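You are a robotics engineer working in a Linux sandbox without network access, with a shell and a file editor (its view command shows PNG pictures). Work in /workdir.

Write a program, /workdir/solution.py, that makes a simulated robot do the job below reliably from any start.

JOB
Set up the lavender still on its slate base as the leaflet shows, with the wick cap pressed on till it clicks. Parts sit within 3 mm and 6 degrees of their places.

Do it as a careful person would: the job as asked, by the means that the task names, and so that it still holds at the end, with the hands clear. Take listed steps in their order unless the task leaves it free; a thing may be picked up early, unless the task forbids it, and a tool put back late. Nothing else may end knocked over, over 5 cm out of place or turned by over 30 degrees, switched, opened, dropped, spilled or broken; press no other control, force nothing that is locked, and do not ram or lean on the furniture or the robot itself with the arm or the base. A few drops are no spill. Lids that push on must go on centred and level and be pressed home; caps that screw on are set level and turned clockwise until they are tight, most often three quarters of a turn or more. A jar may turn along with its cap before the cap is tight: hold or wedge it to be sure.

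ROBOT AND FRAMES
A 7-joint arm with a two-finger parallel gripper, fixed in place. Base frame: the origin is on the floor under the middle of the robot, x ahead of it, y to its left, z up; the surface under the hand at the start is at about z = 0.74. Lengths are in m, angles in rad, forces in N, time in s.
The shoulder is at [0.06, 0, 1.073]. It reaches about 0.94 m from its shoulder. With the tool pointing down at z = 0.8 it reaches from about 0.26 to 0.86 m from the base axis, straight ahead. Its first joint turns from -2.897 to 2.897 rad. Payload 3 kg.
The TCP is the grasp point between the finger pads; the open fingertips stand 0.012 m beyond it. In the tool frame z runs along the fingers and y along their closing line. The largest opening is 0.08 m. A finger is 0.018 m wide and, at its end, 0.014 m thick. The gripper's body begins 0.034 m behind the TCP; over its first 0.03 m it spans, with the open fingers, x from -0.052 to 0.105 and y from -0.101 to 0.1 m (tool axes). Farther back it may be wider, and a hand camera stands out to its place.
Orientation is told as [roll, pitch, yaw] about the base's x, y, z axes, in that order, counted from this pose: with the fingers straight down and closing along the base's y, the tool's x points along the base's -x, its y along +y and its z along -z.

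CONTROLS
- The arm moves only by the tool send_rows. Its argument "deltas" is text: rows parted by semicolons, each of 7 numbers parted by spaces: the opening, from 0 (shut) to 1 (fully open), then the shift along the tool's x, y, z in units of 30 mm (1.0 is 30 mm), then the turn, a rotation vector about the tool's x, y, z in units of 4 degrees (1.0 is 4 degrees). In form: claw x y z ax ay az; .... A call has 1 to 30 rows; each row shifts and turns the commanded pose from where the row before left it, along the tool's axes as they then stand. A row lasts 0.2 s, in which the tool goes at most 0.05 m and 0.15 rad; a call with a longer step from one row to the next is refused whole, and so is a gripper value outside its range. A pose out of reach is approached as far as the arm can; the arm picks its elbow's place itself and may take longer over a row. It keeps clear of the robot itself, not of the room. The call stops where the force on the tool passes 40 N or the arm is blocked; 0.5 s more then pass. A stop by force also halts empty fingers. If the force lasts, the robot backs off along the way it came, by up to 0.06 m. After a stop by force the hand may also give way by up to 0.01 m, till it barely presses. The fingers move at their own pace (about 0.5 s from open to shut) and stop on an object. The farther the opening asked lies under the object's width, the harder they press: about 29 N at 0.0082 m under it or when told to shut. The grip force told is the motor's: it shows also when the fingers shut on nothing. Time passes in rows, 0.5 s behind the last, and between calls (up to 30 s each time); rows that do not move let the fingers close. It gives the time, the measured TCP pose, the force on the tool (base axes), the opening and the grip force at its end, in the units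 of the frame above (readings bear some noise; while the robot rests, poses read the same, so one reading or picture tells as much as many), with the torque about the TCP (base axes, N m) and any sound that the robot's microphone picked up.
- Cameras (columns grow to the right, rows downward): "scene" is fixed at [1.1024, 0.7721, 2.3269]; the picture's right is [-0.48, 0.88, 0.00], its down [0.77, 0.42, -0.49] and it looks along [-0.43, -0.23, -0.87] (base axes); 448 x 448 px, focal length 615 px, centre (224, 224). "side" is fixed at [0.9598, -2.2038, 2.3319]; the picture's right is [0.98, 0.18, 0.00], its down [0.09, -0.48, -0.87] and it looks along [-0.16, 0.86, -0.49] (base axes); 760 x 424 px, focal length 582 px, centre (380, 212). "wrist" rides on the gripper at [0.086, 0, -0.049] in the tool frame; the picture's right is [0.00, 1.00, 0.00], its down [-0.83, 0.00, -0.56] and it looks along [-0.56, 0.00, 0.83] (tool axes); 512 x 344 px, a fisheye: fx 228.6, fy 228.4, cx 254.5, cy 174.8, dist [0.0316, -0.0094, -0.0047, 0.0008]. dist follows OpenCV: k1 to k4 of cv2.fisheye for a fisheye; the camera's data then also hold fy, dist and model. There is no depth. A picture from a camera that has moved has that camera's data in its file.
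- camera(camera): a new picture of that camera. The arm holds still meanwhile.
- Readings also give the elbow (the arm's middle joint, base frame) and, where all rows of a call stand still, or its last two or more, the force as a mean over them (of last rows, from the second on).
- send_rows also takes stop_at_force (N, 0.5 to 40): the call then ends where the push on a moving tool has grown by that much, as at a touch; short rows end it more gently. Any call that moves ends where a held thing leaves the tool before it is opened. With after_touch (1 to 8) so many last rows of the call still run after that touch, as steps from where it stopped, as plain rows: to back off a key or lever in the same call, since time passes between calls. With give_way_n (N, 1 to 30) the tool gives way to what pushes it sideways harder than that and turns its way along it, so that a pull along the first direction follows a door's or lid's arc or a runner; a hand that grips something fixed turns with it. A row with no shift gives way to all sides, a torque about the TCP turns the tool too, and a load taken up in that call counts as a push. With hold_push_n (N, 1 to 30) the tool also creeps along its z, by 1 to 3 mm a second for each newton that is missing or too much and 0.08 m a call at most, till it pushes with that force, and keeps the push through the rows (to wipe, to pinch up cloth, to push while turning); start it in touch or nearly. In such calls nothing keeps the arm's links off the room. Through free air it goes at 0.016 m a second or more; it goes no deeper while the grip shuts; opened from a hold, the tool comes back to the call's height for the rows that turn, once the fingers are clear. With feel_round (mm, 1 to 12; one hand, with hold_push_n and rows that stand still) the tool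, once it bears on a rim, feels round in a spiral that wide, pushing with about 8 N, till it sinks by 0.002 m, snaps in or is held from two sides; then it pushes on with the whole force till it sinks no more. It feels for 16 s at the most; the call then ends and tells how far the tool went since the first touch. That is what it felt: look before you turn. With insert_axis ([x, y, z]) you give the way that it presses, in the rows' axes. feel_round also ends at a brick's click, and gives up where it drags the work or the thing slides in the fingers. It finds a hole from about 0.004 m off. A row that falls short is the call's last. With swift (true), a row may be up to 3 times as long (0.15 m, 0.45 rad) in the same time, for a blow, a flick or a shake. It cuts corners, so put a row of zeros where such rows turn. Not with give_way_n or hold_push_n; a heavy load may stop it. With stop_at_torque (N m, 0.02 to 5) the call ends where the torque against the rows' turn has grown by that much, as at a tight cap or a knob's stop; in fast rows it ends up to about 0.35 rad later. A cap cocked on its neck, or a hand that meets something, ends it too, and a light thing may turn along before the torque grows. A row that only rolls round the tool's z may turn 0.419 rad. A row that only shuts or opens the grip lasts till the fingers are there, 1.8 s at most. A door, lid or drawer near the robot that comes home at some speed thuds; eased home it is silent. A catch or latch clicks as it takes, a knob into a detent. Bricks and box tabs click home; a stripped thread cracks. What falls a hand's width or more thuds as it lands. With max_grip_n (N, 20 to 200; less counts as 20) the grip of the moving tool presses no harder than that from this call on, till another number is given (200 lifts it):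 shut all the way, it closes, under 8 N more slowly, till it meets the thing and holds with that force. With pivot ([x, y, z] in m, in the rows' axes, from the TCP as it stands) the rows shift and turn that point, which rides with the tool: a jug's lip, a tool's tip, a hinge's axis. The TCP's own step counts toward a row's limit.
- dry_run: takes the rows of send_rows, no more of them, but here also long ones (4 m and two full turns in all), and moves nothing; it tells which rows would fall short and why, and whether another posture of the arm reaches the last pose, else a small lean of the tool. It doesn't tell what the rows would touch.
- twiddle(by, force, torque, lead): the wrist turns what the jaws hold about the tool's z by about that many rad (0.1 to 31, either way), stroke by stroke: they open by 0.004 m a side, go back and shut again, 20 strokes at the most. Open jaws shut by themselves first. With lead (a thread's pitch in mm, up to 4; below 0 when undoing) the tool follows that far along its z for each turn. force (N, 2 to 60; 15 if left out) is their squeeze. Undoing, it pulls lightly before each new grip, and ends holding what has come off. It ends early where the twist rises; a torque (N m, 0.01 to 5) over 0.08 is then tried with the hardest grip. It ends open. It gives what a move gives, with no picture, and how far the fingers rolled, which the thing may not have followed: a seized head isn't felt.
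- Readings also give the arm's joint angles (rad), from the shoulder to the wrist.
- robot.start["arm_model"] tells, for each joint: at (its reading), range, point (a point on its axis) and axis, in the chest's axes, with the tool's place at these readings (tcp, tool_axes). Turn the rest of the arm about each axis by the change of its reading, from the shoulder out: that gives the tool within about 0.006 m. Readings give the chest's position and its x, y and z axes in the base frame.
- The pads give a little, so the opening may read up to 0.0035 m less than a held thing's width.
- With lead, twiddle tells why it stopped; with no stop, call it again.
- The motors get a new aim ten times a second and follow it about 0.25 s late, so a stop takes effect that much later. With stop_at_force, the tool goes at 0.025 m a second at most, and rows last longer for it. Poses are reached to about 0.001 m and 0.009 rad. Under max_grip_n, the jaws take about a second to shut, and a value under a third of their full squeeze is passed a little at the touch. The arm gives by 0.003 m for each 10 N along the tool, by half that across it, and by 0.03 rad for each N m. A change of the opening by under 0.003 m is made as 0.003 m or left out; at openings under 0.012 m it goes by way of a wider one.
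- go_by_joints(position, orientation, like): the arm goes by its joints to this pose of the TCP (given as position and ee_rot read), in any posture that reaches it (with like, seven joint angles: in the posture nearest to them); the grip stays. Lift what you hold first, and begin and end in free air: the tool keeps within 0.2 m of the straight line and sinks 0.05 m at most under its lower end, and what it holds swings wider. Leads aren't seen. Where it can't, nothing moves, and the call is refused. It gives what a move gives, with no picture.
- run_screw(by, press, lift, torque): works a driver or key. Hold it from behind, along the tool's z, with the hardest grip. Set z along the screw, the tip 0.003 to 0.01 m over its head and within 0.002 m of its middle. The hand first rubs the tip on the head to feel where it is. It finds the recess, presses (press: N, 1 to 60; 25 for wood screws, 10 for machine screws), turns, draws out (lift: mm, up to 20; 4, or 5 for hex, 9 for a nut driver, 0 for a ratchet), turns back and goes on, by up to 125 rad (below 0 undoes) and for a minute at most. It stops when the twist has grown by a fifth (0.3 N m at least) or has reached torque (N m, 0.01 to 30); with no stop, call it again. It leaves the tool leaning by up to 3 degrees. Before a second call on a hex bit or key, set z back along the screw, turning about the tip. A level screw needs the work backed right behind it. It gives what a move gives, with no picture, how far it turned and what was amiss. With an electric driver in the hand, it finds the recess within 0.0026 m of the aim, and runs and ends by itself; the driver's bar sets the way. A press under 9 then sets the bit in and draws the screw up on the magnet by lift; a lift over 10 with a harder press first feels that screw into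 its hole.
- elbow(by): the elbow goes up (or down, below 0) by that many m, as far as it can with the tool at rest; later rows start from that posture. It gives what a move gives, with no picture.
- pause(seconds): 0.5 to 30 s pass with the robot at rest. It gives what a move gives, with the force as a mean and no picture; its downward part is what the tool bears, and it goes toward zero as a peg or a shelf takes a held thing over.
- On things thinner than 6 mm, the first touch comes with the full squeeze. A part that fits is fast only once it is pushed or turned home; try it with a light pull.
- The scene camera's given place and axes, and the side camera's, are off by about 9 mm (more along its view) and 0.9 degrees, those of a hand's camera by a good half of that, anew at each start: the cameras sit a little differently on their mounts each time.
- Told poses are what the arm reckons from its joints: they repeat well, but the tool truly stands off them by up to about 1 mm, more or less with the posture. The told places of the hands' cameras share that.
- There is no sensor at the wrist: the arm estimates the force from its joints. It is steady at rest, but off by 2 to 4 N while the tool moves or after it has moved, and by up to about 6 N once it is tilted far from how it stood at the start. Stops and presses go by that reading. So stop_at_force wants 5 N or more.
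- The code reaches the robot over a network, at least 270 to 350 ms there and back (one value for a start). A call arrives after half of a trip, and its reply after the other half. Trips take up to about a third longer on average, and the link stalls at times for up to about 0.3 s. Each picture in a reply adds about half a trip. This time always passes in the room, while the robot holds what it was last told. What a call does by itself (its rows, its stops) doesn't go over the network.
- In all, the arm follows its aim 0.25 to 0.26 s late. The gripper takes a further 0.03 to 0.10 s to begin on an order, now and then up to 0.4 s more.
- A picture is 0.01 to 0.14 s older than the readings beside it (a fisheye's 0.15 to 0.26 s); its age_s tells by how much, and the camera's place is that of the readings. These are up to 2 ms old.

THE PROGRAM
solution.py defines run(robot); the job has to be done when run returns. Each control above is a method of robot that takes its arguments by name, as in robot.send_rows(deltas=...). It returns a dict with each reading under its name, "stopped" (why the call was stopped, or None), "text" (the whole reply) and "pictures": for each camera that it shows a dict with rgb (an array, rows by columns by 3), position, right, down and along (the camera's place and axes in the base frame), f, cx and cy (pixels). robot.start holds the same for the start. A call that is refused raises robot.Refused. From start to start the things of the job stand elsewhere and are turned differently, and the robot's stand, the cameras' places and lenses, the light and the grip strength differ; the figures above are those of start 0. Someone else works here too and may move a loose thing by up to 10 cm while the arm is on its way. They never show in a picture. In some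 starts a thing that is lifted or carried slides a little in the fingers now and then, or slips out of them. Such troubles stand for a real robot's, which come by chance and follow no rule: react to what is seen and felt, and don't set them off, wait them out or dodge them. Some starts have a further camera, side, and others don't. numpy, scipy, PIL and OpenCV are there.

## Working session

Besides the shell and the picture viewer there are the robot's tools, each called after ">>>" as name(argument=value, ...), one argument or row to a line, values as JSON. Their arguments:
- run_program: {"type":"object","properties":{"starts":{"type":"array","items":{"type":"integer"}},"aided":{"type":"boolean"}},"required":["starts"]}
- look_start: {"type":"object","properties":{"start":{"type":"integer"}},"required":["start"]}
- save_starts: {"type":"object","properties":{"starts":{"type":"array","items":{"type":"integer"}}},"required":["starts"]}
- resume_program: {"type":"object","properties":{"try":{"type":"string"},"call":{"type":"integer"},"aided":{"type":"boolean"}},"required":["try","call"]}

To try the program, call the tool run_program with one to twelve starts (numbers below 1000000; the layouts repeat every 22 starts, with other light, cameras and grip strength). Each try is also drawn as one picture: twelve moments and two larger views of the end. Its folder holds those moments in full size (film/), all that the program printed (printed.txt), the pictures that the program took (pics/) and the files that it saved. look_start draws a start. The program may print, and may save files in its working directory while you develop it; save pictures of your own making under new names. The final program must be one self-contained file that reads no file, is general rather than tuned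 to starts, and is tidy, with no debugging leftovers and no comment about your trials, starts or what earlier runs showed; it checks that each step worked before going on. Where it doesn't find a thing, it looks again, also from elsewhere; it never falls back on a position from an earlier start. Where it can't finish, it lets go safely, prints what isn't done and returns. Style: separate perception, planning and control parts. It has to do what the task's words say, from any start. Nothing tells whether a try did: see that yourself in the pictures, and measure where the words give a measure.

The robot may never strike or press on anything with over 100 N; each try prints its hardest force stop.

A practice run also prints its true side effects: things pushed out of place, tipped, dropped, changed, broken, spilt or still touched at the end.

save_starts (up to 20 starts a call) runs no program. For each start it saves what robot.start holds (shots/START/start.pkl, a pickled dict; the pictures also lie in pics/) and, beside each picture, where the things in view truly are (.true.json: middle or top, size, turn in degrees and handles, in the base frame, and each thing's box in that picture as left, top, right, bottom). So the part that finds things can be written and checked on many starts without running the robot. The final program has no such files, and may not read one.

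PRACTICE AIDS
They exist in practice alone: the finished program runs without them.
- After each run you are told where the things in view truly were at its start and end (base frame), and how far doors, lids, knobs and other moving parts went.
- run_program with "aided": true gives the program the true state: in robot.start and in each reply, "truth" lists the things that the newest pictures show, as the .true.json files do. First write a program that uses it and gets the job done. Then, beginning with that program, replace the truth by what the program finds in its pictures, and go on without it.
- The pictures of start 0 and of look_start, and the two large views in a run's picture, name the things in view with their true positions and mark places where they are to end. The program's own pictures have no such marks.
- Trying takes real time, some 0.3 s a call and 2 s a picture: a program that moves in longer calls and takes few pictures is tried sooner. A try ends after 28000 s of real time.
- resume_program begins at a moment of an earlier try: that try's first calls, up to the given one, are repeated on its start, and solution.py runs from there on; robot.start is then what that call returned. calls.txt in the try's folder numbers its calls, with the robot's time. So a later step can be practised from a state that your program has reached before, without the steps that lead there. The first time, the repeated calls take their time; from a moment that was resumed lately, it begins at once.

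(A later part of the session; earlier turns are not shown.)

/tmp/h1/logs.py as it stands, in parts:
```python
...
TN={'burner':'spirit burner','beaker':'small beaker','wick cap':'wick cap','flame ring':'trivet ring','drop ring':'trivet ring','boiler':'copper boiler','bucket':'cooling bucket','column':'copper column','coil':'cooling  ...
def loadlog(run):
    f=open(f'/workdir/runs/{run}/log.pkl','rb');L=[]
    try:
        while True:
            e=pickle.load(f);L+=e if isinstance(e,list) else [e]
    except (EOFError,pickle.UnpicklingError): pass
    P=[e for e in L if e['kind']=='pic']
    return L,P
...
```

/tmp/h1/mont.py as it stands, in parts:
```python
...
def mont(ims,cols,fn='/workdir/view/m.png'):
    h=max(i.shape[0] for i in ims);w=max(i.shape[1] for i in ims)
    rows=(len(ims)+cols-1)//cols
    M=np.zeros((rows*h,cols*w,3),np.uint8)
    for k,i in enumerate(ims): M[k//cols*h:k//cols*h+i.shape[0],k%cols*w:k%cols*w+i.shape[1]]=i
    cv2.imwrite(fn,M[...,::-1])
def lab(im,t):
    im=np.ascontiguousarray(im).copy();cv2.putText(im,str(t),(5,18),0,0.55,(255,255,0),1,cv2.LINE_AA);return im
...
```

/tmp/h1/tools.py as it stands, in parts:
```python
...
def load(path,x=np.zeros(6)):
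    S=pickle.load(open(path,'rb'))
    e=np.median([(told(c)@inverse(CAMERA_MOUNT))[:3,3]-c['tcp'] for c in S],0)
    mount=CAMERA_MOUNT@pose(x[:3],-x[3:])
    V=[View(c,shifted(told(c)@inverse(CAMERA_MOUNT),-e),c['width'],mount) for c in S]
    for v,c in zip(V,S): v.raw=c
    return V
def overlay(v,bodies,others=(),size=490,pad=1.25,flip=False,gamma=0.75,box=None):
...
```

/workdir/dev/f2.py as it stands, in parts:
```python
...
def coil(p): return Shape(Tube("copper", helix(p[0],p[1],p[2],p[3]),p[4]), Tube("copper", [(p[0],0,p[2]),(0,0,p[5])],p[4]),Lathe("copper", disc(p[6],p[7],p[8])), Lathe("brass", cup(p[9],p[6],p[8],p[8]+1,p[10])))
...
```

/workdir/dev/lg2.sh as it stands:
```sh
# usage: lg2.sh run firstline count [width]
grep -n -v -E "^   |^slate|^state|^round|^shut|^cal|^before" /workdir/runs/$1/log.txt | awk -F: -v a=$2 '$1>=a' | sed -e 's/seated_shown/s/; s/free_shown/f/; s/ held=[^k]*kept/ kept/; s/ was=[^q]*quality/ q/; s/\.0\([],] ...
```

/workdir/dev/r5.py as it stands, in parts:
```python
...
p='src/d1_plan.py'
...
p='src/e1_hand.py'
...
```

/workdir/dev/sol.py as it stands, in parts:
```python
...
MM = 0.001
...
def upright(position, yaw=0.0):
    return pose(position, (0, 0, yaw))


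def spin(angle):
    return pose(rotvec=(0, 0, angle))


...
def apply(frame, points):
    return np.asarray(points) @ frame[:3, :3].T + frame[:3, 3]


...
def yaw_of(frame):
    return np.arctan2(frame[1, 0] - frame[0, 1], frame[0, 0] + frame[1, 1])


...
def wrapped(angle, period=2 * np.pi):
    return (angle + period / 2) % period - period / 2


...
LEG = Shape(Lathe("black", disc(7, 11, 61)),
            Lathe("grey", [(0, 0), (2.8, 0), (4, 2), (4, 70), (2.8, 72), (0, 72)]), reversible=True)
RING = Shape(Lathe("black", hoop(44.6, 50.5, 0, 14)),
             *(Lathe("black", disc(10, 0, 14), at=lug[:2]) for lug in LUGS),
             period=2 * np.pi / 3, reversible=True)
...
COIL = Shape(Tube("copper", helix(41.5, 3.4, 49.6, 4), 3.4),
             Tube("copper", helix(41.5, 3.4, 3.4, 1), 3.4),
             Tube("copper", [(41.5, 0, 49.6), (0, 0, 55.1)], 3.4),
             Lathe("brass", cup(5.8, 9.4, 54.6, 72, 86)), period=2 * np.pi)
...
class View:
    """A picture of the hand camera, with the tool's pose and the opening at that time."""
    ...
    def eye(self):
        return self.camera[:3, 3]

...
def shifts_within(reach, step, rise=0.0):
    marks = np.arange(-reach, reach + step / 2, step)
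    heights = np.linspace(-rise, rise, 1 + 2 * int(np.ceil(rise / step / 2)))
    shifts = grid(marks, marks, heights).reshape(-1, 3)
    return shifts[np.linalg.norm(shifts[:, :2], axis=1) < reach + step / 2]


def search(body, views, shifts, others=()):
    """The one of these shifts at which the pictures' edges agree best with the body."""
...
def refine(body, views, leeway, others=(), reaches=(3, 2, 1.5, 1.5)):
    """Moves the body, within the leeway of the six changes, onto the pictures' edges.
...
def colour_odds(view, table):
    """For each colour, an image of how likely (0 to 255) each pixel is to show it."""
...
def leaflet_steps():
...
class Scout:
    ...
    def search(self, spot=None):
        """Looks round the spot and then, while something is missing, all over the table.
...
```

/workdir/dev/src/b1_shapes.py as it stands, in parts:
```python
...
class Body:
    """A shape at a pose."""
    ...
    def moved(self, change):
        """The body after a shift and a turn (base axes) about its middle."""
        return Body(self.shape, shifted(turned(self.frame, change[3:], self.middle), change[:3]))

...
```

>>> run_program(
  starts=[22,23,24,25,26,27,28,29],
  aided=true,
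)

```text
start 22: the program ran to its end; ended at 1543 s after 709 calls; force stops 0; side effects: none; picture: runs/019_start22/film.png
truly, at the start (base frame, m): slate base middle [0.445, 0.446, 0.751], turned -45.0 degrees; iron leg middle [0.066, 0.529, 0.785], turned -40.0 degrees; iron leg middle [0.097, 0.503, 0.785], turned -40.0 degrees; iron leg middle [0.128, 0.478, 0.785], turned -40.0 degrees; iron leg middle [0.094, 0.563, 0.785], turned -40.0 degrees; iron leg middle [0.125, 0.537, 0.785], turned -40.0 degrees; iron leg middle [0.156, 0.512, 0.785], turned -40.0 degrees; trivet ring middle [0.57, 0.557, 0.747], turned -56.0 degrees; trivet ring middle [0.166, 0.676, 0.747], turned -53.0 degrees; spirit burner middle [0.347, 0.274, 0.755], turned -140.0 degrees; small beaker middle [0.275, 0.413, 0.761], turned -58.0 degrees; copper boiler middle [0.595, 0.241, 0.777], turned -44.0 degrees; copper column middle [0.443, 0.265, 0.766], turned -130.0 degrees; lavender cartridge middle [0.382, 0.338, 0.753], turned -99.0 degrees; onion head middle [0.773, 0.175, 0.77], turned -69.0 degrees; cooling bucket middle [0.562, 0.043, 0.775], turned 105.0 degrees
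truly, at the end (base frame, m): slate base middle [0.445, 0.444, 0.751], turned -46.0 degrees; trivet ring middle [0.498, 0.395, 0.815], turned -45.0 degrees; trivet ring middle [0.396, 0.499, 0.815], turned -46.0 degrees; copper boiler middle [0.393, 0.497, 0.851], turned -11.0 degrees; copper column middle [0.393, 0.497, 0.905], turned -107.0 degrees; onion head middle [0.393, 0.496, 0.952], turned -32.0 degrees; cooling bucket middle [0.495, 0.394, 0.849], turned 141.0 degrees; cooling coil middle [0.494, 0.392, 0.869], turned -50.0 degrees; swan neck pipe middle [0.442, 0.444, 0.953], turned -46.0 degrees
At the beaker: a part isn't where it was.
At the beaker: the beaker won't go in.
At the boiler: a part slipped out of the fingers.
At the beaker: a part slipped out of the fingers.
At the beaker: a part slipped out of the fingers.
At the beaker: there is no way to take the beaker.
The still is set up.

start 23: the program ran to its end; ended at 849 s after 425 calls; force stops 0; side effects: none; picture: runs/019_start23/film.png
truly, at the start (base frame, m): slate base middle [0.401, 0.514, 0.751], turned 99.0 degrees; iron leg middle [0.023, 0.532, 0.785], turned -30.0 degrees; iron leg middle [0.058, 0.512, 0.785], turned -30.0 degrees; iron leg middle [0.093, 0.492, 0.785], turned -30.0 degrees; iron leg middle [0.045, 0.57, 0.785], turned -30.0 degrees; iron leg middle [0.079, 0.55, 0.785], turned -30.0 degrees; iron leg middle [0.114, 0.53, 0.785], turned -30.0 degrees; trivet ring middle [-0.094, 0.654, 0.747], turned -132.0 degrees; trivet ring middle [0.055, 0.827, 0.747], turned 115.0 degrees; spirit burner middle [0.196, 0.639, 0.755], turned -35.0 degrees; small beaker middle [0.587, 0.413, 0.761], turned 46.0 degrees; copper boiler middle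 [0.515, 0.232, 0.777], turned -100.0 degrees; copper column middle [0.338, 0.259, 0.766], turned 64.0 degrees; lavender cartridge middle [0.248, 0.368, 0.753], turned 165.0 degrees; onion head middle [0.404, 0.113, 0.77], turned 109.0 degrees; cooling bucket middle [0.594, 0.001, 0.775], turned 176.0 degrees
truly, at the end (base frame, m): slate base middle [0.401, 0.514, 0.751], turned 99.0 degrees; trivet ring middle [0.415, 0.44, 0.815], turned -140.0 degrees; trivet ring middle [0.387, 0.586, 0.815], turned 99.0 degrees; copper boiler middle [0.413, 0.443, 0.851], turned -73.0 degrees; copper column middle [0.412, 0.443, 0.905], turned 67.0 degrees; onion head middle [0.412, 0.442, 0.952], turned 149.0 degrees; cooling bucket middle [0.391, 0.585, 0.849], turned -120.0 degrees; cooling coil middle [0.389, 0.585, 0.869], turned 100.0 degrees; swan neck pipe middle [0.4, 0.513, 0.953], turned 99.0 degrees
The still is set up.

start 24: the program ran to its end; ended at 971 s after 479 calls; force stops 0; side effects: none; picture: runs/019_start24/film.png
truly, at the start (base frame, m): slate base middle [0.498, 0.523, 0.751], turned 135.0 degrees; iron leg middle [0.113, 0.5, 0.785], turned -47.0 degrees; iron leg middle [0.14, 0.471, 0.785], turned -47.0 degrees; iron leg middle [0.167, 0.441, 0.785], turned -47.0 degrees; iron leg middle [0.145, 0.53, 0.785], turned -47.0 degrees; iron leg middle [0.172, 0.501, 0.785], turned -47.0 degrees; iron leg middle [0.2, 0.471, 0.785], turned -47.0 degrees; trivet ring middle [0.234, 0.637, 0.747], turned -57.0 degrees; trivet ring middle [0.082, 0.762, 0.747], turned -152.0 degrees; spirit burner middle [0.387, 0.174, 0.755], turned 110.0 degrees; small beaker middle [0.523, 0.281, 0.761], turned -23.0 degrees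; copper boiler middle [0.701, 0.353, 0.777], turned 163.0 degrees; copper column middle [0.474, 0.217, 0.766], turned 44.0 degrees; lavender cartridge middle [0.349, 0.473, 0.753], turned -66.0 degrees; onion head middle [0.533, 0.059, 0.77], turned -35.0 degrees; cooling bucket middle [0.665, 0.023, 0.775], turned 134.0 degrees
truly, at the end (base frame, m): slate base middle [0.498, 0.523, 0.751], turned 135.0 degrees; iron leg middle [0.516, 0.438, 0.783], turned -80.0 degrees; iron leg middle [0.596, 0.46, 0.783], turned -81.0 degrees; iron leg middle [0.413, 0.541, 0.783], turned -53.0 degrees; trivet ring middle [0.553, 0.472, 0.815], turned -106.0 degrees; trivet ring middle [0.445, 0.572, 0.815], turned 135.0 degrees; spirit burner middle [0.55, 0.473, 0.773], turned 124.0 degrees; small beaker middle [0.445, 0.574, 0.779], turned 4.0 degrees; copper boiler middle [0.55, 0.474, 0.851], turned 178.0 degrees; copper column middle [0.549, 0.473, 0.905], turned 59.0 degrees; lavender cartridge middle [0.549, 0.473, 0.906], turned -73.0 degrees; onion head middle [0.549, 0.473, 0.952], turned 18.0 degrees; cooling bucket middle [0.446, 0.575, 0.849], turned -180.0 degrees; cooling coil middle [0.446, 0.576, 0.869], turned 135.0 degrees; swan neck pipe middle [0.498, 0.525, 0.953], turned 135.0 degrees
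At the leg 4: the leg 4 may sit high.
At the flame ring: a part isn't where it was.
At the bucket: a part slipped out of the fingers.
The still is set up.

start 25: the program ran to its end; ended at 872 s after 445 calls; force stops 0; side effects: none; picture: runs/019_start25/film.png
truly, at the start (base frame, m): slate base middle [0.429, 0.462, 0.751], turned -48.0 degrees; iron leg middle [0.128, 0.525, 0.785], turned -46.0 degrees; iron leg middle [0.156, 0.496, 0.785], turned -46.0 degrees; iron leg middle [0.184, 0.467, 0.785], turned -46.0 degrees; iron leg middle [0.16, 0.556, 0.785], turned -46.0 degrees; iron leg middle [0.188, 0.527, 0.785], turned -46.0 degrees; iron leg middle [0.215, 0.498, 0.785], turned -46.0 degrees; trivet ring middle [0.229, 0.648, 0.747], turned -42.0 degrees; trivet ring middle [0.023, 0.658, 0.747], turned -162.0 degrees; spirit burner middle [0.536, 0.624, 0.755], turned -99.0 degrees; small beaker middle [0.482, 0.584, 0.761], turned 55.0 degrees; copper boiler middle [0.593, 0.291, 0.777], turned 151.0 degrees; copper column middle [0.373, 0.316, 0.766], turned -149.0 degrees; lavender cartridge middle [0.661, 0.411, 0.753], turned -177.0 degrees; onion head middle [0.492, 0.125, 0.77], turned -79.0 degrees; cooling bucket middle [0.682, 0.031, 0.775], turned -144.0 degrees
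truly, at the end (base frame, m): slate base middle [0.429, 0.462, 0.751], turned -48.0 degrees; iron leg middle [0.488, 0.361, 0.783], turned -84.0 degrees; iron leg middle [0.513, 0.44, 0.783], turned -69.0 degrees; trivet ring middle [0.383, 0.519, 0.815], turned -48.0 degrees; trivet ring middle [0.479, 0.405, 0.815], turned -168.0 degrees; spirit burner middle [0.38, 0.516, 0.773], turned -111.0 degrees; small beaker middle [0.479, 0.408, 0.779], turned 43.0 degrees; copper boiler middle [0.38, 0.516, 0.851], turned 174.0 degrees; copper column middle [0.381, 0.516, 0.905], turned -137.0 degrees; lavender cartridge middle [0.381, 0.515, 0.906], turned -160.0 degrees; onion head middle [0.38, 0.515, 0.952], turned -52.0 degrees; cooling bucket middle [0.478, 0.408, 0.849], turned -105.0 degrees; cooling coil middle [0.478, 0.408, 0.869], turned -53.0 degrees; swan neck pipe middle [0.429, 0.462, 0.953], turned -47.0 degrees; wick cap middle [0.38, 0.516, 0.793], turned 137.0 degrees
At the head: a part slipped out of the fingers.
The still is set up.

start 26: the program ran to its end; ended at 864 s after 438 calls; force stops 0; side effects: none; picture: runs/019_start26/film.png
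truly, at the start (base frame, m): slate base middle [0.448, 0.445, 0.751], turned -37.0 degrees; iron leg middle [0.148, 0.549, 0.785], turned -51.0 degrees; iron leg middle [0.173, 0.518, 0.785], turned -51.0 degrees; iron leg middle [0.198, 0.486, 0.785], turned -51.0 degrees; iron leg middle [0.183, 0.576, 0.785], turned -51.0 degrees; iron leg middle [0.208, 0.545, 0.785], turned -51.0 degrees; iron leg middle [0.233, 0.514, 0.785], turned -51.0 degrees; trivet ring middle [0.283, 0.632, 0.747], turned -49.0 degrees; trivet ring middle [0.043, 0.708, 0.747], turned 42.0 degrees; spirit burner middle [0.136, 0.654, 0.755], turned 5.0 degrees; small beaker middle [0.554, 0.584, 0.761], turned -33.0 degrees; copper boiler middle [0.626, 0.286, 0.777], turned -45.0 degrees; copper column middle [0.499, 0.196, 0.766], turned 156.0 degrees; lavender cartridge middle [0.363, 0.336, 0.753], turned -71.0 degrees; onion head middle [0.688, 0.457, 0.77], turned 37.0 degrees; cooling bucket middle [0.685, 0.094, 0.775], turned 82.0 degrees
truly, at the end (base frame, m): slate base middle [0.448, 0.445, 0.751], turned -37.0 degrees; iron leg middle [0.342, 0.494, 0.783], turned -87.0 degrees; iron leg middle [0.458, 0.408, 0.783], turned -64.0 degrees; iron leg middle [0.526, 0.358, 0.783], turned -88.0 degrees; iron leg middle [0.419, 0.527, 0.783], turned -76.0 degrees; iron leg middle [0.409, 0.445, 0.783], turned -87.0 degrees; iron leg middle [0.535, 0.44, 0.783], turned -64.0 degrees; trivet ring middle [0.393, 0.491, 0.815], turned -36.0 degrees; trivet ring middle [0.509, 0.405, 0.815], turned -37.0 degrees; spirit burner middle [0.39, 0.489, 0.773], turned -19.0 degrees; small beaker middle [0.507, 0.403, 0.779], turned -46.0 degrees; copper boiler middle [0.39, 0.489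, 0.851], turned -21.0 degrees; copper column middle [0.39, 0.488, 0.905], turned -169.0 degrees; lavender cartridge middle [0.389, 0.489, 0.906], turned -55.0 degrees; onion head middle [0.39, 0.488, 0.952], turned 60.0 degrees; cooling bucket middle [0.507, 0.402, 0.849], turned 119.0 degrees
The still is set up.

start 27: the program ran to its end; ended at 947 s after 470 calls; force stops 0; side effects: none; picture: runs/019_start27/film.png
truly, at the start (base frame, m): slate base middle [0.527, 0.532, 0.751], turned -51.0 degrees; iron leg middle [0.168, 0.579, 0.785], turned -31.0 degrees; iron leg middle [0.203, 0.559, 0.785], turned -31.0 degrees; iron leg middle [0.237, 0.538, 0.785], turned -31.0 degrees; iron leg middle [0.191, 0.617, 0.785], turned -31.0 degrees; iron leg middle [0.225, 0.596, 0.785], turned -31.0 degrees; iron leg middle [0.26, 0.576, 0.785], turned -31.0 degrees; trivet ring middle [0.301, 0.706, 0.747], turned -53.0 degrees; trivet ring middle [0.164, 0.84, 0.747], turned 114.0 degrees; spirit burner middle [0.372, 0.5, 0.755], turned -166.0 degrees; small beaker middle [0.592, 0.673, 0.761], turned 62.0 degrees; copper boiler middle [0.768, 0.427, 0.777], turned -109.0 degrees; copper column middle [0.457, 0.404, 0.766], turned -124.0 degrees; lavender cartridge middle [0.497, 0.297, 0.753], turned 46.0 degrees; onion head middle [0.647, 0.326, 0.77], turned 37.0 degrees; cooling bucket middle [0.69, 0.111, 0.775], turned 145.0 degrees
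truly, at the end (base frame, m): slate base middle [0.527, 0.532, 0.751], turned -51.0 degrees; iron leg middle [0.519, 0.618, 0.783], turned -58.0 degrees; iron leg middle [0.528, 0.493, 0.783], turned -59.0 degrees; iron leg middle [0.58, 0.428, 0.783], turned -59.0 degrees; iron leg middle [0.489, 0.541, 0.783], turned -58.0 degrees; iron leg middle [0.437, 0.606, 0.783], turned -37.0 degrees; iron leg middle [0.609, 0.506, 0.783], turned -58.0 degrees; trivet ring middle [0.485, 0.591, 0.815], turned -51.0 degrees; trivet ring middle [0.57, 0.477, 0.815], turned 69.0 degrees; spirit burner middle [0.482, 0.589, 0.773], turned -169.0 degrees; small beaker middle [0.573, 0.475, 0.779], turned -1.0 degrees; copper boiler middle [0.483, 0.589, 0.851], turned -89.0 degrees; copper column middle [0.482, 0.588, 0.905], turned -114.0 degrees; lavender cartridge middle [0.482, 0.589, 0.906], turned 68.0 degrees; onion head middle [0.482, 0.589, 0.952], turned 59.0 degrees; cooling bucket middle [0.573, 0.475, 0.849], turned 178.0 degrees
At the leg 2: a part slipped out of the fingers.
The still is set up.

start 28: the program ran to its end; ended at 938 s after 455 calls; force stops 0; side effects: none; picture: runs/019_start28/film.png
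truly, at the start (base frame, m): slate base middle [0.469, 0.501, 0.751], turned -48.0 degrees; iron leg middle [0.141, 0.58, 0.785], turned -59.0 degrees; iron leg middle [0.161, 0.546, 0.785], turned -59.0 degrees; iron leg middle [0.182, 0.512, 0.785], turned -59.0 degrees; iron leg middle [0.178, 0.603, 0.785], turned -59.0 degrees; iron leg middle [0.199, 0.569, 0.785], turned -59.0 degrees; iron leg middle [0.22, 0.534, 0.785], turned -59.0 degrees; trivet ring middle [0.265, 0.671, 0.747], turned -47.0 degrees; trivet ring middle [0.039, 0.756, 0.747], turned 45.0 degrees; spirit burner middle [0.233, 0.45, 0.755], turned -125.0 degrees; small beaker middle [0.286, 0.489, 0.761], turned 162.0 degrees; copper boiler middle [0.642, 0.297, 0.777], turned 75.0 degrees; copper column middle [0.396, 0.378, 0.766], turned 114.0 degrees; lavender cartridge middle [0.412, 0.27, 0.753], turned -108.0 degrees; onion head middle [0.54, 0.19, 0.77], turned 132.0 degrees; cooling bucket middle [0.609, 0.096, 0.775], turned -161.0 degrees
truly, at the end (base frame, m): slate base middle [0.469, 0.501, 0.751], turned -48.0 degrees; iron leg middle [0.456, 0.586, 0.783], turned -84.0 degrees; iron leg middle [0.472, 0.461, 0.783], turned -95.0 degrees; iron leg middle [0.528, 0.4, 0.783], turned -94.0 degrees; iron leg middle [0.374, 0.569, 0.783], turned -94.0 degrees; iron leg middle [0.553, 0.479, 0.783], turned -83.0 degrees; iron leg middle [0.43, 0.508, 0.783], turned -71.0 degrees; trivet ring middle [0.423, 0.557, 0.815], turned -48.0 degrees; trivet ring middle [0.52, 0.449, 0.815], turned -47.0 degrees; spirit burner middle [0.421, 0.555, 0.773], turned -150.0 degrees; small beaker middle [0.518, 0.448, 0.779], turned 137.0 degrees; copper boiler middle [0.42, 0.555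, 0.851], turned 99.0 degrees; copper column middle [0.421, 0.554, 0.905], turned 126.0 degrees; lavender cartridge middle [0.421, 0.554, 0.906], turned -109.0 degrees; onion head middle [0.42, 0.554, 0.952], turned 171.0 degrees; cooling bucket middle [0.518, 0.447, 0.849], turned -127.0 degrees
At the bucket: a part isn't where it was.
The still is set up.

start 29: the program ran to its end; ended at 854 s after 431 calls; force stops 0; side effects: none; picture: runs/019_start29/film.png
truly, at the start (base frame, m): slate base middle [0.432, 0.409, 0.751], turned -48.0 degrees; iron leg middle [0.105, 0.544, 0.785], turned -57.0 degrees; iron leg middle [0.127, 0.51, 0.785], turned -57.0 degrees; iron leg middle [0.148, 0.477, 0.785], turned -57.0 degrees; iron leg middle [0.142, 0.568, 0.785], turned -57.0 degrees; iron leg middle [0.164, 0.534, 0.785], turned -57.0 degrees; iron leg middle [0.185, 0.5, 0.785], turned -57.0 degrees; trivet ring middle [0.236, 0.631, 0.747], turned -52.0 degrees; trivet ring middle [0.106, 0.744, 0.747], turned -155.0 degrees; spirit burner middle [0.346, 0.334, 0.755], turned -51.0 degrees; small beaker middle [0.281, 0.313, 0.761], turned -147.0 degrees; copper boiler middle [0.632, 0.24, 0.777], turned -42.0 degrees; copper column middle [0.489, 0.172, 0.766], turned 72.0 degrees; lavender cartridge middle [0.417, 0.248, 0.753], turned -109.0 degrees; onion head middle [0.615, 0.45, 0.77], turned -54.0 degrees; cooling bucket middle [0.576, 0.103, 0.775], turned 38.0 degrees
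truly, at the end (base frame, m): slate base middle [0.432, 0.409, 0.751], turned -48.0 degrees; iron leg middle [0.338, 0.477, 0.783], turned -93.0 degrees; iron leg middle [0.435, 0.37, 0.783], turned -141.0 degrees; iron leg middle [0.491, 0.309, 0.783], turned -106.0 degrees; iron leg middle [0.419, 0.495, 0.783], turned -81.0 degrees; iron leg middle [0.394, 0.416, 0.783], turned -71.0 degrees; iron leg middle [0.516, 0.389, 0.783], turned -82.0 degrees; trivet ring middle [0.386, 0.465, 0.815], turned -48.0 degrees; trivet ring middle [0.478, 0.357, 0.815], turned 73.0 degrees; spirit burner middle [0.384, 0.464, 0.773], turned -39.0 degrees; small beaker middle [0.481, 0.357, 0.779], turned -158.0 degrees; copper boiler middle [0.383, 0.463, 0.851], turned -6.0 degrees; copper column middle [0.383, 0.462, 0.905], turned 108.0 degrees; lavender cartridge middle [0.384, 0.462, 0.906], turned -115.0 degrees; onion head middle [0.384, 0.462, 0.952], turned -42.0 degrees; cooling bucket middle [0.481, 0.355, 0.849], turned 64.0 degrees
The still is set up.
```

```bash
cd /workdir/dev; cat > score.py <<'EOF'
"""true end misfits, from the newest truth for each place"""
from logs import *
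def score(run):
    L,P=loadlog(run); steps=leaflet_steps()
    T=[p['truth'] for p in P if p.get('truth')]
    out={}
    for s in steps:
        for age,t in enumerate(reversed(T)):
            sl=[x for x in t if x['name']=='slate base']
            if not sl: continue
            F=upright((*sl[0]['centre'][:2],0.74),np.radians(sl[0]['yaw']))
            want=apply(F@s.place,s.shape.middle)
            c=[x for x in t if x['name']==TN[s.name] and (np.linalg.norm(np.array(x['centre'])[:2]-want[:2])<0.03 or s.shape not in (LEG,RING))]
            if not c: continue
            x=c[0]
            if s.shape is RING: 
                want=want+apply(spin(np.radians(x['yaw'])),(0,0.0038,0))
            d=(np.array(x['centre'])-want)*1000
            yaw=np.degrees(wrapped(np.radians(x['yaw']-sl[0]['yaw']),s.shape.period)) if s.shape.period else 0
            out[s.name]=(np.linalg.norm(d[:2]),d[2],x.get('tilt',0),yaw,age);break
    return out
if __name__=='__main__':
    for run in sorted(glob.glob(f'/workdir/runs/{sys.argv[1]}*'),key=lambda r:int(r.split('start')[1])):
        run=run.split('/')[-1];o=score(run)
        print(run,len(o),'max xy %.1f'%max(v[0] for v in o.values()),' '.join(f"{k}:xy{v[0]:.1f},z{v[1]:.1f},t{v[2]},y{v[3]:.0f}"+(f",old{v[4]}" if v[4]>4 else '') for k,v in o.items() if v[0]>2.0 or abs(v[1])>1.6 or v[2]>2 or abs(v[3])>3.5))
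EOF
python score.py 019; cd ../runs; sh ../dev/lg2.sh 019_start22 1 400 180 | grep -n -E "beaker|trouble" | grep -v "^.*inspect \[.*name=leg" | cut -d: -f2- | head -90
```

```text
019_start22 15 max xy 2.6 bucket:xy2.2,z0.0,t0,y0 cartridge:xy2.6,z0.8,t0,y0
019_start23 15 max xy 1.5 
019_start24 18 max xy 2.4 boiler:xy2.4,z0.0,t0,y0 pipe:xy2.0,z0.7,t0,y0
019_start25 18 max xy 1.5 coil:xy0.5,z0.0,t0,y-5
019_start26 15 max xy 2.0 
019_start27 15 max xy 1.8 
019_start28 15 max xy 1.1 
019_start29 15 max xy 1.9 
101:look [beaker] body=[280.9,411.8,740.3]/[0,0,0] q=0.00709 grip=[0,0,28]/[0,180,0] cost=1.13 to=beaker
102:trouble [beaker] what=a part isn't where it was tool=[275.4,408.9,827.1]/[-89.7,156,0.2]
114:inspect [beaker] name=burner s=0.8 f=0.797 off=1.05 part=[2.6,-1.7,-0]/[-0,0,83.9]
115:doubt [beaker] shape=BEAKER body=[275.7,408.1,740.3]/[0,0,0] q=0.00718
116:stray [beaker] shape=BEAKER body=[216.8,386.9,740.3]/[0,0,0] q=0.762 close=0.762 middle=[275.7,408.1,761.3]
153:look [beaker] body=[217,386.4,740.3]/[0,0,0] q=0.861 grip=[0,0,29.3]/[-0,-172,-0] cost=1.55 to=beaker
164:load [beaker] kept=0.791 merit=0.798 slid=[0.3,-0.1,-1.9]/[0.3,-2.7,0.2] most=3.06
170:sunk [beaker] proud=2.48 miss=[-0.5,-0.6,2.5]
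172:load [beaker] kept=0.765 merit=0.765 slid=[-0.2,0.1,0.2]/[0,0.4,0] most=0.366
174:pushed [beaker] proud=2.29
178:load [beaker] kept=0.903 merit=0.903 slid=[-0.1,0,0.2]/[0.1,0.5,0.1] most=0.489
184:sunk [beaker] proud=2.49 miss=[0.2,0.4,2.5]
186:load [beaker] kept=0.798 merit=0.798 slid=[-0.2,0.1,0.2]/[0,0.3,0] most=0.336
188:pushed [beaker] proud=2.39
190:felt [beaker] proud=2.59 text=mean force: [-0.25,-1.81,7.43] | the tool went since the first touch: [0.0035,-0.0002,0.0001] | stopped in row 5: it sank and bears again,or is he
194:load [beaker] kept=0.883 merit=0.883 slid=[1.1,0.2,1]/[0.1,0.2,0.1] most=1.23
200:sunk [beaker] proud=2.38 miss=[0.4,0.7,2.4]
202:load [beaker] kept=0.785 merit=0.785 slid=[1,0.1,0.8]/[0.1,-0.4,0.1] most=1.12
204:pushed [beaker] proud=2.39
206:felt [beaker] proud=2.08 text=mean force: [0.34,-1.51,8.39] | the tool went since the first touch: [0.002,0.0025,0] | stopped in row 5: it sank and bears again,or is held from 
211:load [beaker] kept=0.889 merit=0.889 slid=[1.2,0.2,0.9]/[0.1,-0,0.1] most=1.26
216:sunk [beaker] proud=2.08 miss=[-0.2,0.7,2.1]
218:load [beaker] kept=0.809 merit=0.837 slid=[1.3,0.2,0.9]/[-0,-0.1,-0] most=1.35
220:pushed [beaker] proud=1.99
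223:trouble [beaker] what=the beaker won't go in tool=[217.1,390,827]/[115,-127.2,10.3]
238:inspect [beaker] name=burner s=0.756 f=0.766 off=0.477 part=[1.4,0.1,0.1]/[0,-0,144]
247:look [beaker] body=[216.6,384.8,740.3]/[0,0,0] q=0.867 grip=[0,0,29.3]/[-0,-172,-0] cost=1.56 to=beaker
258:load [beaker] kept=0.811 merit=0.811 slid=[-0.4,-0.1,-0.7]/[0.1,-0.3,0.1] most=0.837
264:sunk [beaker] proud=-0.00634 miss=[0.7,-0.3,-0]
271:measure [beaker] off=[0.5,1.3,0]/[0,-0,96] shown=0.926 misfit=0.455
581:trouble [boiler] what=a part slipped out of the fingers tool=[587.4,255.6,925.3]/[-39.8,175.3,-0.2]
599:inspect [boiler] name=beaker s=0.699 f=0.848 off=1.36 part=[0.6,4.2,1]/[0.2,-0.8,95.4]
609:look [beaker] body=[496.1,391,808.5]/[0,-0,73.5] q=0.668 grip=[40.9,23.6,15.5]/[90,155.9,0] cost=0.223 to=None
619:trouble [beaker] what=a part slipped out of the fingers tool=[199.6,645.3,804.5]/[-89.7,155.6,0.3]
634:stray [beaker] shape=RING body=[238.9,619.5,740.3]/[0,0,-1] q=0.744 close=0.744 middle=[199.6,645.3,804.5]
643:look [beaker] body=[383.5,336.6,740.3]/[0,0,0] q=0.864 grip=[0,0,25.3]/[-0,-172,-0] cost=2.09 to=None
654:load [beaker] kept=0.578 merit=0.594 slid=[-1,0.1,-0.1]/[-0,0.4,0] most=0.987
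659:sunk [beaker] proud=0.109 miss=[-0.2,1.2,0.1]
673:inspect [beaker] name=flame ring s=0.848 f=0.845 off=0.814 part=[1.8,-1.6,0.2]/[0.1,0.1,-0.6]
674:stray [beaker] shape=CARTRIDGE body=[238.5,480.2,740.3]/[0,0,30] q=0.751 close=0.751 middle=[240,480,752.5]
682:look [beaker] body=[444.4,263.1,740.3]/[0,0,0] q=0.716 grip=[0,0,41.3]/[-0,-172,-0] cost=1.85 to=None
693:load [beaker] kept=0.834 merit=0.834 slid=[0.5,0,-0.3]/[-0,-0.4,0] most=0.561
698:sunk [beaker] proud=-0.4 miss=[-0.8,1.3,-0.4]
710:stray [beaker] shape=COLUMN body=[278.6,340.6,740.3]/[0,0,60] q=0.653 close=0.653 middle=[280,340,766.3]
718:look [beaker] body=[599.9,227.8,740.3]/[0,0,0] q=0.695 grip=[0,0,73.5]/[0,180,0] cost=0.107 to=None
728:trouble [beaker] what=a part slipped out of the fingers tool=[651.6,156,860.7]/[-2.7,179.7,-0.2]
744:stray [beaker] shape=BOILER body=[625.5,188.9,740.3]/[0,0,0] q=0.683 close=0.683 middle=[651.6,156,860.7]
748:trouble [beaker] what=there is no way to take the beaker tool=[651.8,155.7,900.5]/[179.4,10.4,0]
766:inspect [beaker] name=flame ring s=0.348 f=0.805 off=0.862 part=[-0.7,2.4,0.7]/[0.1,0,-0.6]
770:stray [beaker] shape=BEAKER body=[497.6,391.1,758.3]/[0,0,0] q=0.639 close=0.639 middle=[499.7,392.8,780.2]
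776:measure [beaker] off=[0.3,1.1,-0]/[-0,0,46.1] shown=0.868 misfit=0.391
```

```bash
cd /workdir/runs; grep -E "^(look|load|sunk|measure|shut|pushed|felt) \[coil\]|inspect.*name=coil" 019_start25/log.txt | cut -c1-230; echo; for r in 019_start2[2-9]; do grep -E "^measure \[coil\]" $r/log.txt | cut -c1-130;  done; echo;  grep -E "^(measure|pushed|felt|sunk) \[(boiler|pipe|column|head)\]|inspect.*name=(boiler|pipe)" 019_start24/log.txt | cut -c1-200; grep -E "^(measure|pushed|felt|sunk|load) \[(leg 4)\]" 019_start24/log.txt | cut -c1-200
```

```text
look [coil] body=[815.9, 185.7, 741.2]/[0.0, 0.0, -85.8] was=[816.3, 185.1, 741.2]/[0.0, 0.0, -60.1] quality=0.687 grip=[0.0, 0.0, 77.0]/[155.9, -90.0, 0.0] cost=0.0839 to=coil
look [coil] body=[815.6, 185.8, 741.2]/[0.0, 0.0, -81.9] was=[815.9, 185.7, 741.2]/[0.0, 0.0, -85.8] quality=0.636 grip=[0.0, 0.0, 77.0]/[155.9, -90.0, 0.0] cost=0.0715 to=coil
shut [coil] held=[0.2, 0.7, 77.4]/[155.7, -89.8, 0.5] shown=0.754
load [coil] held=[0.2, 0.0, 77.4]/[155.7, -89.8, 0.5] kept=0.639 merit=0.64 slid=[-1.4, 0.5, -0.5]/[0.1, 0.2, -0.7] most=1.81
sunk [coil] proud=0.383 miss=[0.8, -0.2, 0.4]
measure [coil] off=[1.5, -1.1, -0.0]/[-0.0, -0.0, -0.1] shown=0.535 misfit=0.603

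measure [coil] off=[-0.2, -0.7, 0.0]/[0.0, 0.0, -0.1] shown=0.437 misfit=0.237
measure [coil] off=[0.5, -0.7, -0.0]/[0.0, 0.0, 0.2] shown=0.467 misfit=0.301
measure [coil] off=[1.1, 0.4, -0.0]/[0.0, 0.0, 0.2] shown=0.542 misfit=0.399
measure [coil] off=[1.5, -1.1, -0.0]/[-0.0, -0.0, -0.1] shown=0.535 misfit=0.603
measure [coil] off=[0.9, -1.3, -0.0]/[-0.0, 0.0, 0.2] shown=0.574 misfit=0.501
measure [coil] off=[-0.2, 0.3, -0.0]/[0.0, -0.0, 0.6] shown=0.539 misfit=0.117
measure [coil] off=[0.4, 0.5, -0.0]/[0.0, -0.0, 0.1] shown=0.548 misfit=0.209
measure [coil] off=[0.1, 0.9, -0.0]/[0.0, -0.0, 0.3] shown=0.57 misfit=0.301

sunk [boiler] proud=0.273 miss=[-0.1, 0.9, 0.3]
measure [boiler] off=[0.5, -0.7, 0.1]/[0.0, 0.0, -96.0] shown=0.869 misfit=0.31
sunk [column] proud=0.039 miss=[0.2, 0.5, 0.0]
measure [column] off=[0.8, -1.2, 0.0]/[0.0, 0.0, -96.0] shown=0.797 misfit=0.491
sunk [head] proud=0.597 miss=[-0.2, -1.0, 0.6]
measure [head] off=[0.7, -0.3, 0.0]/[-0.0, -0.0, -96.0] shown=0.718 misfit=0.243
sunk [pipe] proud=-0.0515 miss=[1.3, -0.2, -0.1]
measure [pipe] off=[0.5, -0.2, 0.0]/[0.0, -0.0, 0.1] shown=0.811 misfit=0.184
inspect [pipe] name=pipe seated_shown=0.864 free_shown=0.877 off=0.334 part=[1.0, -0.1, 0.2]/[-0.0, -0.0, -0.0]
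load [leg 4] held=[-0.2, 0.0, 55.0]/[-0.5, -180.0, -0.8] kept=0.511 merit=0.634 slid=[-0.3, -0.1, 22.9]/[-0.2, 0.1, 0.0] most=22.9
sunk [leg 4] proud=3.26 miss=[0.7, 0.7, 3.3]
load [leg 4] held=[-0.5, 0.1, 77.9]/[-0.5, -179.9, -0.5] kept=0.622 merit=0.622 slid=[0.0, -0.2, -0.0]/[0.2, 0.3, -0.0] most=0.494
pushed [leg 4] proud=3.26
measure [leg 4] off=[0.1, 1.0, -0.0]/[0.0, 0.0, -108.0] shown=0.913 misfit=0.314
```

```bash
cd /workdir/dev; cat > r7.py <<'EOF'
from logs import *
import os
rows=[]
for run in sorted(os.listdir('/workdir/runs')):
    if not os.path.exists(f'/workdir/runs/{run}/log.pkl') or int(run[:3])<12: continue
    L,P=loadlog(run); out=[]; n=-1; keep=[]
    for i,e in enumerate(L):
        if e['kind']=='pic': last=e; n+=1
        if e['kind']=='look' and e.get('to')=='coil' and last.get('truth'):
            t=[x for x in last['truth'] if x['name']=='cooling coil']
            if t and e['quality']>0.3:
                out.append(f"{np.degrees(wrapped(yaw_of(e['body'])-np.radians(t[0]['yaw']))):.1f}(q{e['quality']:.2f})")
                keep.append((last,e['body'],e['was'],t[0]))
        if e['kind']=='shut' and e.get('step')=='coil' and keep: 
            rows.append((run,[(dict(k[0],truth=None),)+k[1:] for k in keep],dict(last,truth=None),P[-1]['mount'],P[-1]['table'])); keep=[]
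    fin=[(x['yaw'],s['yaw']) for p in P[-8:] for x in (p.get('truth') or []) for s in p['truth'] if x['name']=='cooling coil' and s['name']=='slate base' and x['centre'][2]>0.85]
    if out: print(run,out,'end',fin and round(np.degrees(wrapped(np.radians(fin[-1][0]-fin[-1][1])))),flush=True)
pickle.dump(rows,open('/tmp/coil.pkl','wb'))
EOF
timeout 570 python r7.py
```

```text
014_start6 ['0.2(q0.59)', '2.6(q0.57)'] end -3
016_start6 ['-0.6(q0.72)', '0.0(q0.71)'] end 0
017_start2 ['3.7(q0.74)', '-0.3(q0.77)'] end 0
017_start6 ['-0.2(q0.74)', '-0.2(q0.76)'] end 2
019_start24 ['-0.6(q0.80)', '-0.5(q0.75)'] end 0
019_start25 ['1.2(q0.69)', '5.1(q0.64)'] end -5
```

```bash
cd /workdir/dev; cat tools.py | head -50; cat > r8.py <<'EOF'
from logs import *
rows=pickle.load(open('/tmp/coil.pkl','rb'));ims=[]
for run,keep,take,mount,table in rows:
    for k,(p,body,was,t) in enumerate(keep+[(take,keep[-1][1],None,keep[-1][3])]):
        v=View(p['picture'],p['tool'],p['opening'],mount);v.odds=colour_odds(v,table);v.raw=p
        b=Body(COIL,upright(body[:3,3],np.radians(t['yaw'])))
        sc=[search(b.moved(np.radians(a)*np.eye(6)[5]),[v],shifts_within(1.5*MM,0.5*MM))[1] for a in range(-10,11,2)]
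        rf=[np.degrees(wrapped(yaw_of(refine(b.moved(np.radians(a)*np.eye(6)[5]),[v],[5*MM,5*MM,0,0,0,0.1])[0].frame)-np.radians(t['yaw']))) for a in (-6,-3,0,3,6)]
        print(run,k,np.round(np.array(sc)*100).astype(int),np.round(rf,1))
        if run in('019_start25','014_start6'): ims.append(lab(overlay(v,[b],size=420,pad=1.2),f'{run} {k}'))
mont(ims,3)
EOF
python r8.py
```

```text
import sys,pickle,time;sys.path.insert(0,'/workdir/dev')
from sol import *
from mont import mont,lab
np.set_printoptions(precision=2,suppress=True,linewidth=170)
def told(c):
    T=np.eye(4);T[:3,:3]=Rotation.from_matrix(np.array([c['right'],c['down'],c['along']]).T).as_matrix();T[:3,3]=c['position'];return T
def load(path,x=np.zeros(6)):
    S=pickle.load(open(path,'rb'))
    e=np.median([(told(c)@inverse(CAMERA_MOUNT))[:3,3]-c['tcp'] for c in S],0)
    mount=CAMERA_MOUNT@pose(x[:3],-x[3:])
    V=[View(c,shifted(told(c)@inverse(CAMERA_MOUNT),-e),c['width'],mount) for c in S]
    for v,c in zip(V,S): v.raw=c
    return V
def overlay(v,bodies,others=(),size=490,pad=1.25,flip=False,gamma=0.75,box=None):
    px=np.concatenate([v.project(b.cloud()) for b in bodies])
    c=(px.min(0)+px.max(0))/2;h=min((px.max(0)-px.min(0)).max()/2*pad+3,260)
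    if box is not None: c,h=np.array(box[:2]),box[2]
    k=size/(2*h)
    M=np.array([[k,0,size/2-k*c[0]],[0,k,size/2-k*c[1]]])
    im=cv2.warpAffine(np.clip(v.rgb,0,255),M,(size,size),flags=cv2.INTER_CUBIC)
    im=(255*(np.clip(im,0,255)/255)**gamma).astype(np.uint8)
    for b in bodies:
        o=Outline(v,b,[*others,*[q for q in bodies if q is not b]])
        for p,ou in zip(o.pixels@M[:,:2].T+M[:,2],o.outer):
            cv2.circle(im,tuple(np.rint(p*8).astype(int)),8,(0,255,0) if ou else (0,200,255),-1,cv2.LINE_AA,3)
    return im[::-1,::-1].copy() if flip else im
def fitprofile(shape,obs,iters=5,view_sd=0.5,corner_sd=1.0,reach=(4,3,2,2,1.5),verbose=True):
    """obs: list of (frame, [views], leeway6, others). Fits the corners of all lathes."""
    L=[s for s in shape.solids if isinstance(s,Lathe)];other=[s for s in shape.solids if not isinstance(s,Lathe)]
    C0=[l.corners.copy() for l in L];C=[c.copy() for c in C0];off=np.cumsum([0]+[len(c) for c in C]);nc=off[-1]
    obs=[list(o) for o in obs];shifts={}
    for it in range(iters):
        sh=Shape(*[Lathe(l.colour,c/MM,at=l.origin[:2]/MM) for l,c in zip(L,C)],*other,period=shape.period)
        rows=[];nv=sum(len(o[1]) for o in obs);N=2*nc+6*len(obs)+3*nv;iv=0
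        for io,(fr,vs,lee,oth) in enumerate(obs):
            for v in vs:
                sft=shifts.setdefault(iv,np.zeros(3));b=Body(sh,shifted(fr,sft));o=Outline(v,b,oth)
                if len(o.points):
                    m,cl=o.measure(b.frame,reach[min(it,len(reach)-1)]);R=np.einsum('pi,pik->pk',o.normals,pixel_rates(o,b))
                    J=np.zeros((len(m),N));best=np.full(len(m),0.0004)
                    for il,(l,c) in enumerate(zip(L,C)):
                        q=o.points-l.origin;rz=np.c_[np.hypot(q[:,0],q[:,1]),q[:,2]];er=unit(q*[1,1,0])@b.frame[:3,:3].T
                        Jr=(R[:,:3]*er).sum(1);Jz=R[:,:3]@b.frame[:3,2]
                        for k in range(len(c)):
                            k2=(k+1)%len(c);d=c[k2]-c[k];t=np.clip((rz-c[k])@d/(d@d+1e-12),0,1);dist=np.linalg.norm(rz-c[k]-t[:,None]*d,axis=1)
                            s=dist<best;best[s]=dist[s];J[s,:2*nc]=0
                            for kk,w in((k,1-t),(k2,t)):
                                J[s,2*(off[il]+kk)]+=(w*Jr)[s]*corner_sd*MM;J[s,2*(off[il]+kk)+1]+=(w*Jz)[s]*corner_sd*MM
                    J[:,2*nc+6*io:2*nc+6*io+6]=R*lee;J[:,2*nc+6*len(obs)+3*iv:][:,:3]=R[:,:3]*view_sd*MM
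                    rows.append((J,m,cl*o.weights))
014_start6 0 [66 65 67 67 67 67 67 67 66 66 65] [-6.3 -2.4  0.1  3.5  5.9]
014_start6 1 [59 60 59 61 63 64 65 63 63 64 62] [-5.9 -0.8 -0.5  4.2  5.9]
014_start6 2 [51 50 52 50 51 51 50 50 50 50 47] [-5.6 -3.8 -0.6  3.9  6.1]
016_start6 0 [60 61 62 64 66 66 66 63 63 62 62] [-5.3 -3.3  0.1  1.4  6. ]
016_start6 1 [59 59 60 61 62 65 66 64 64 64 63] [-5.3 -3.1 -0.2  4.9  5.6]
016_start6 2 [61 60 60 61 61 62 61 60 59 58 58] [-4.8 -3.   0.2  1.9  4.7]
017_start2 0 [71 72 72 72 73 72 73 73 72 72 71] [-5.7 -2.9  0.4  3.2  6.4]
017_start2 1 [71 72 72 73 73 73 73 71 71 70 69] [-5.2 -1.6 -0.2  1.1  6.4]
017_start2 2 [69 69 68 68 68 69 70 68 70 68 67] [-6.1 -0.7 -0.2  2.1  6. ]
017_start6 0 [61 60 60 63 63 64 63 61 60 60 59] [-4.4 -0.9 -0.3  2.9  6.1]
017_start6 1 [59 59 61 63 63 65 65 66 64 64 63] [-6.2 -2.5 -0.1  4.9  5.9]
017_start6 2 [61 61 62 62 61 61 62 61 61 61 60] [-6.2 -3.7 -1.6  1.9  4.4]
019_start24 0 [66 66 67 68 69 68 68 67 67 66 66] [-5.4 -1.4 -0.5  2.8  5.9]
019_start24 1 [67 68 68 68 70 70 70 67 66 65 64] [-6.2 -0.7 -0.3  0.9  6.5]
019_start24 2 [68 67 67 67 68 68 67 67 66 67 65] [-5.2 -1.3 -0.4  2.3  5.8]
019_start25 0 [68 69 69 71 71 71 72 71 69 69 69] [-6.1 -2.9  0.9  1.3  5.4]
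019_start25 1 [66 67 68 68 70 70 71 72 71 71 70] [-4.8 -3.1  0.9  1.4  5.2]
019_start25 2 [63 65 63 64 65 65 66 63 65 63 65] [-7.2 -3.8 -1.1  1.7  5.6]
```

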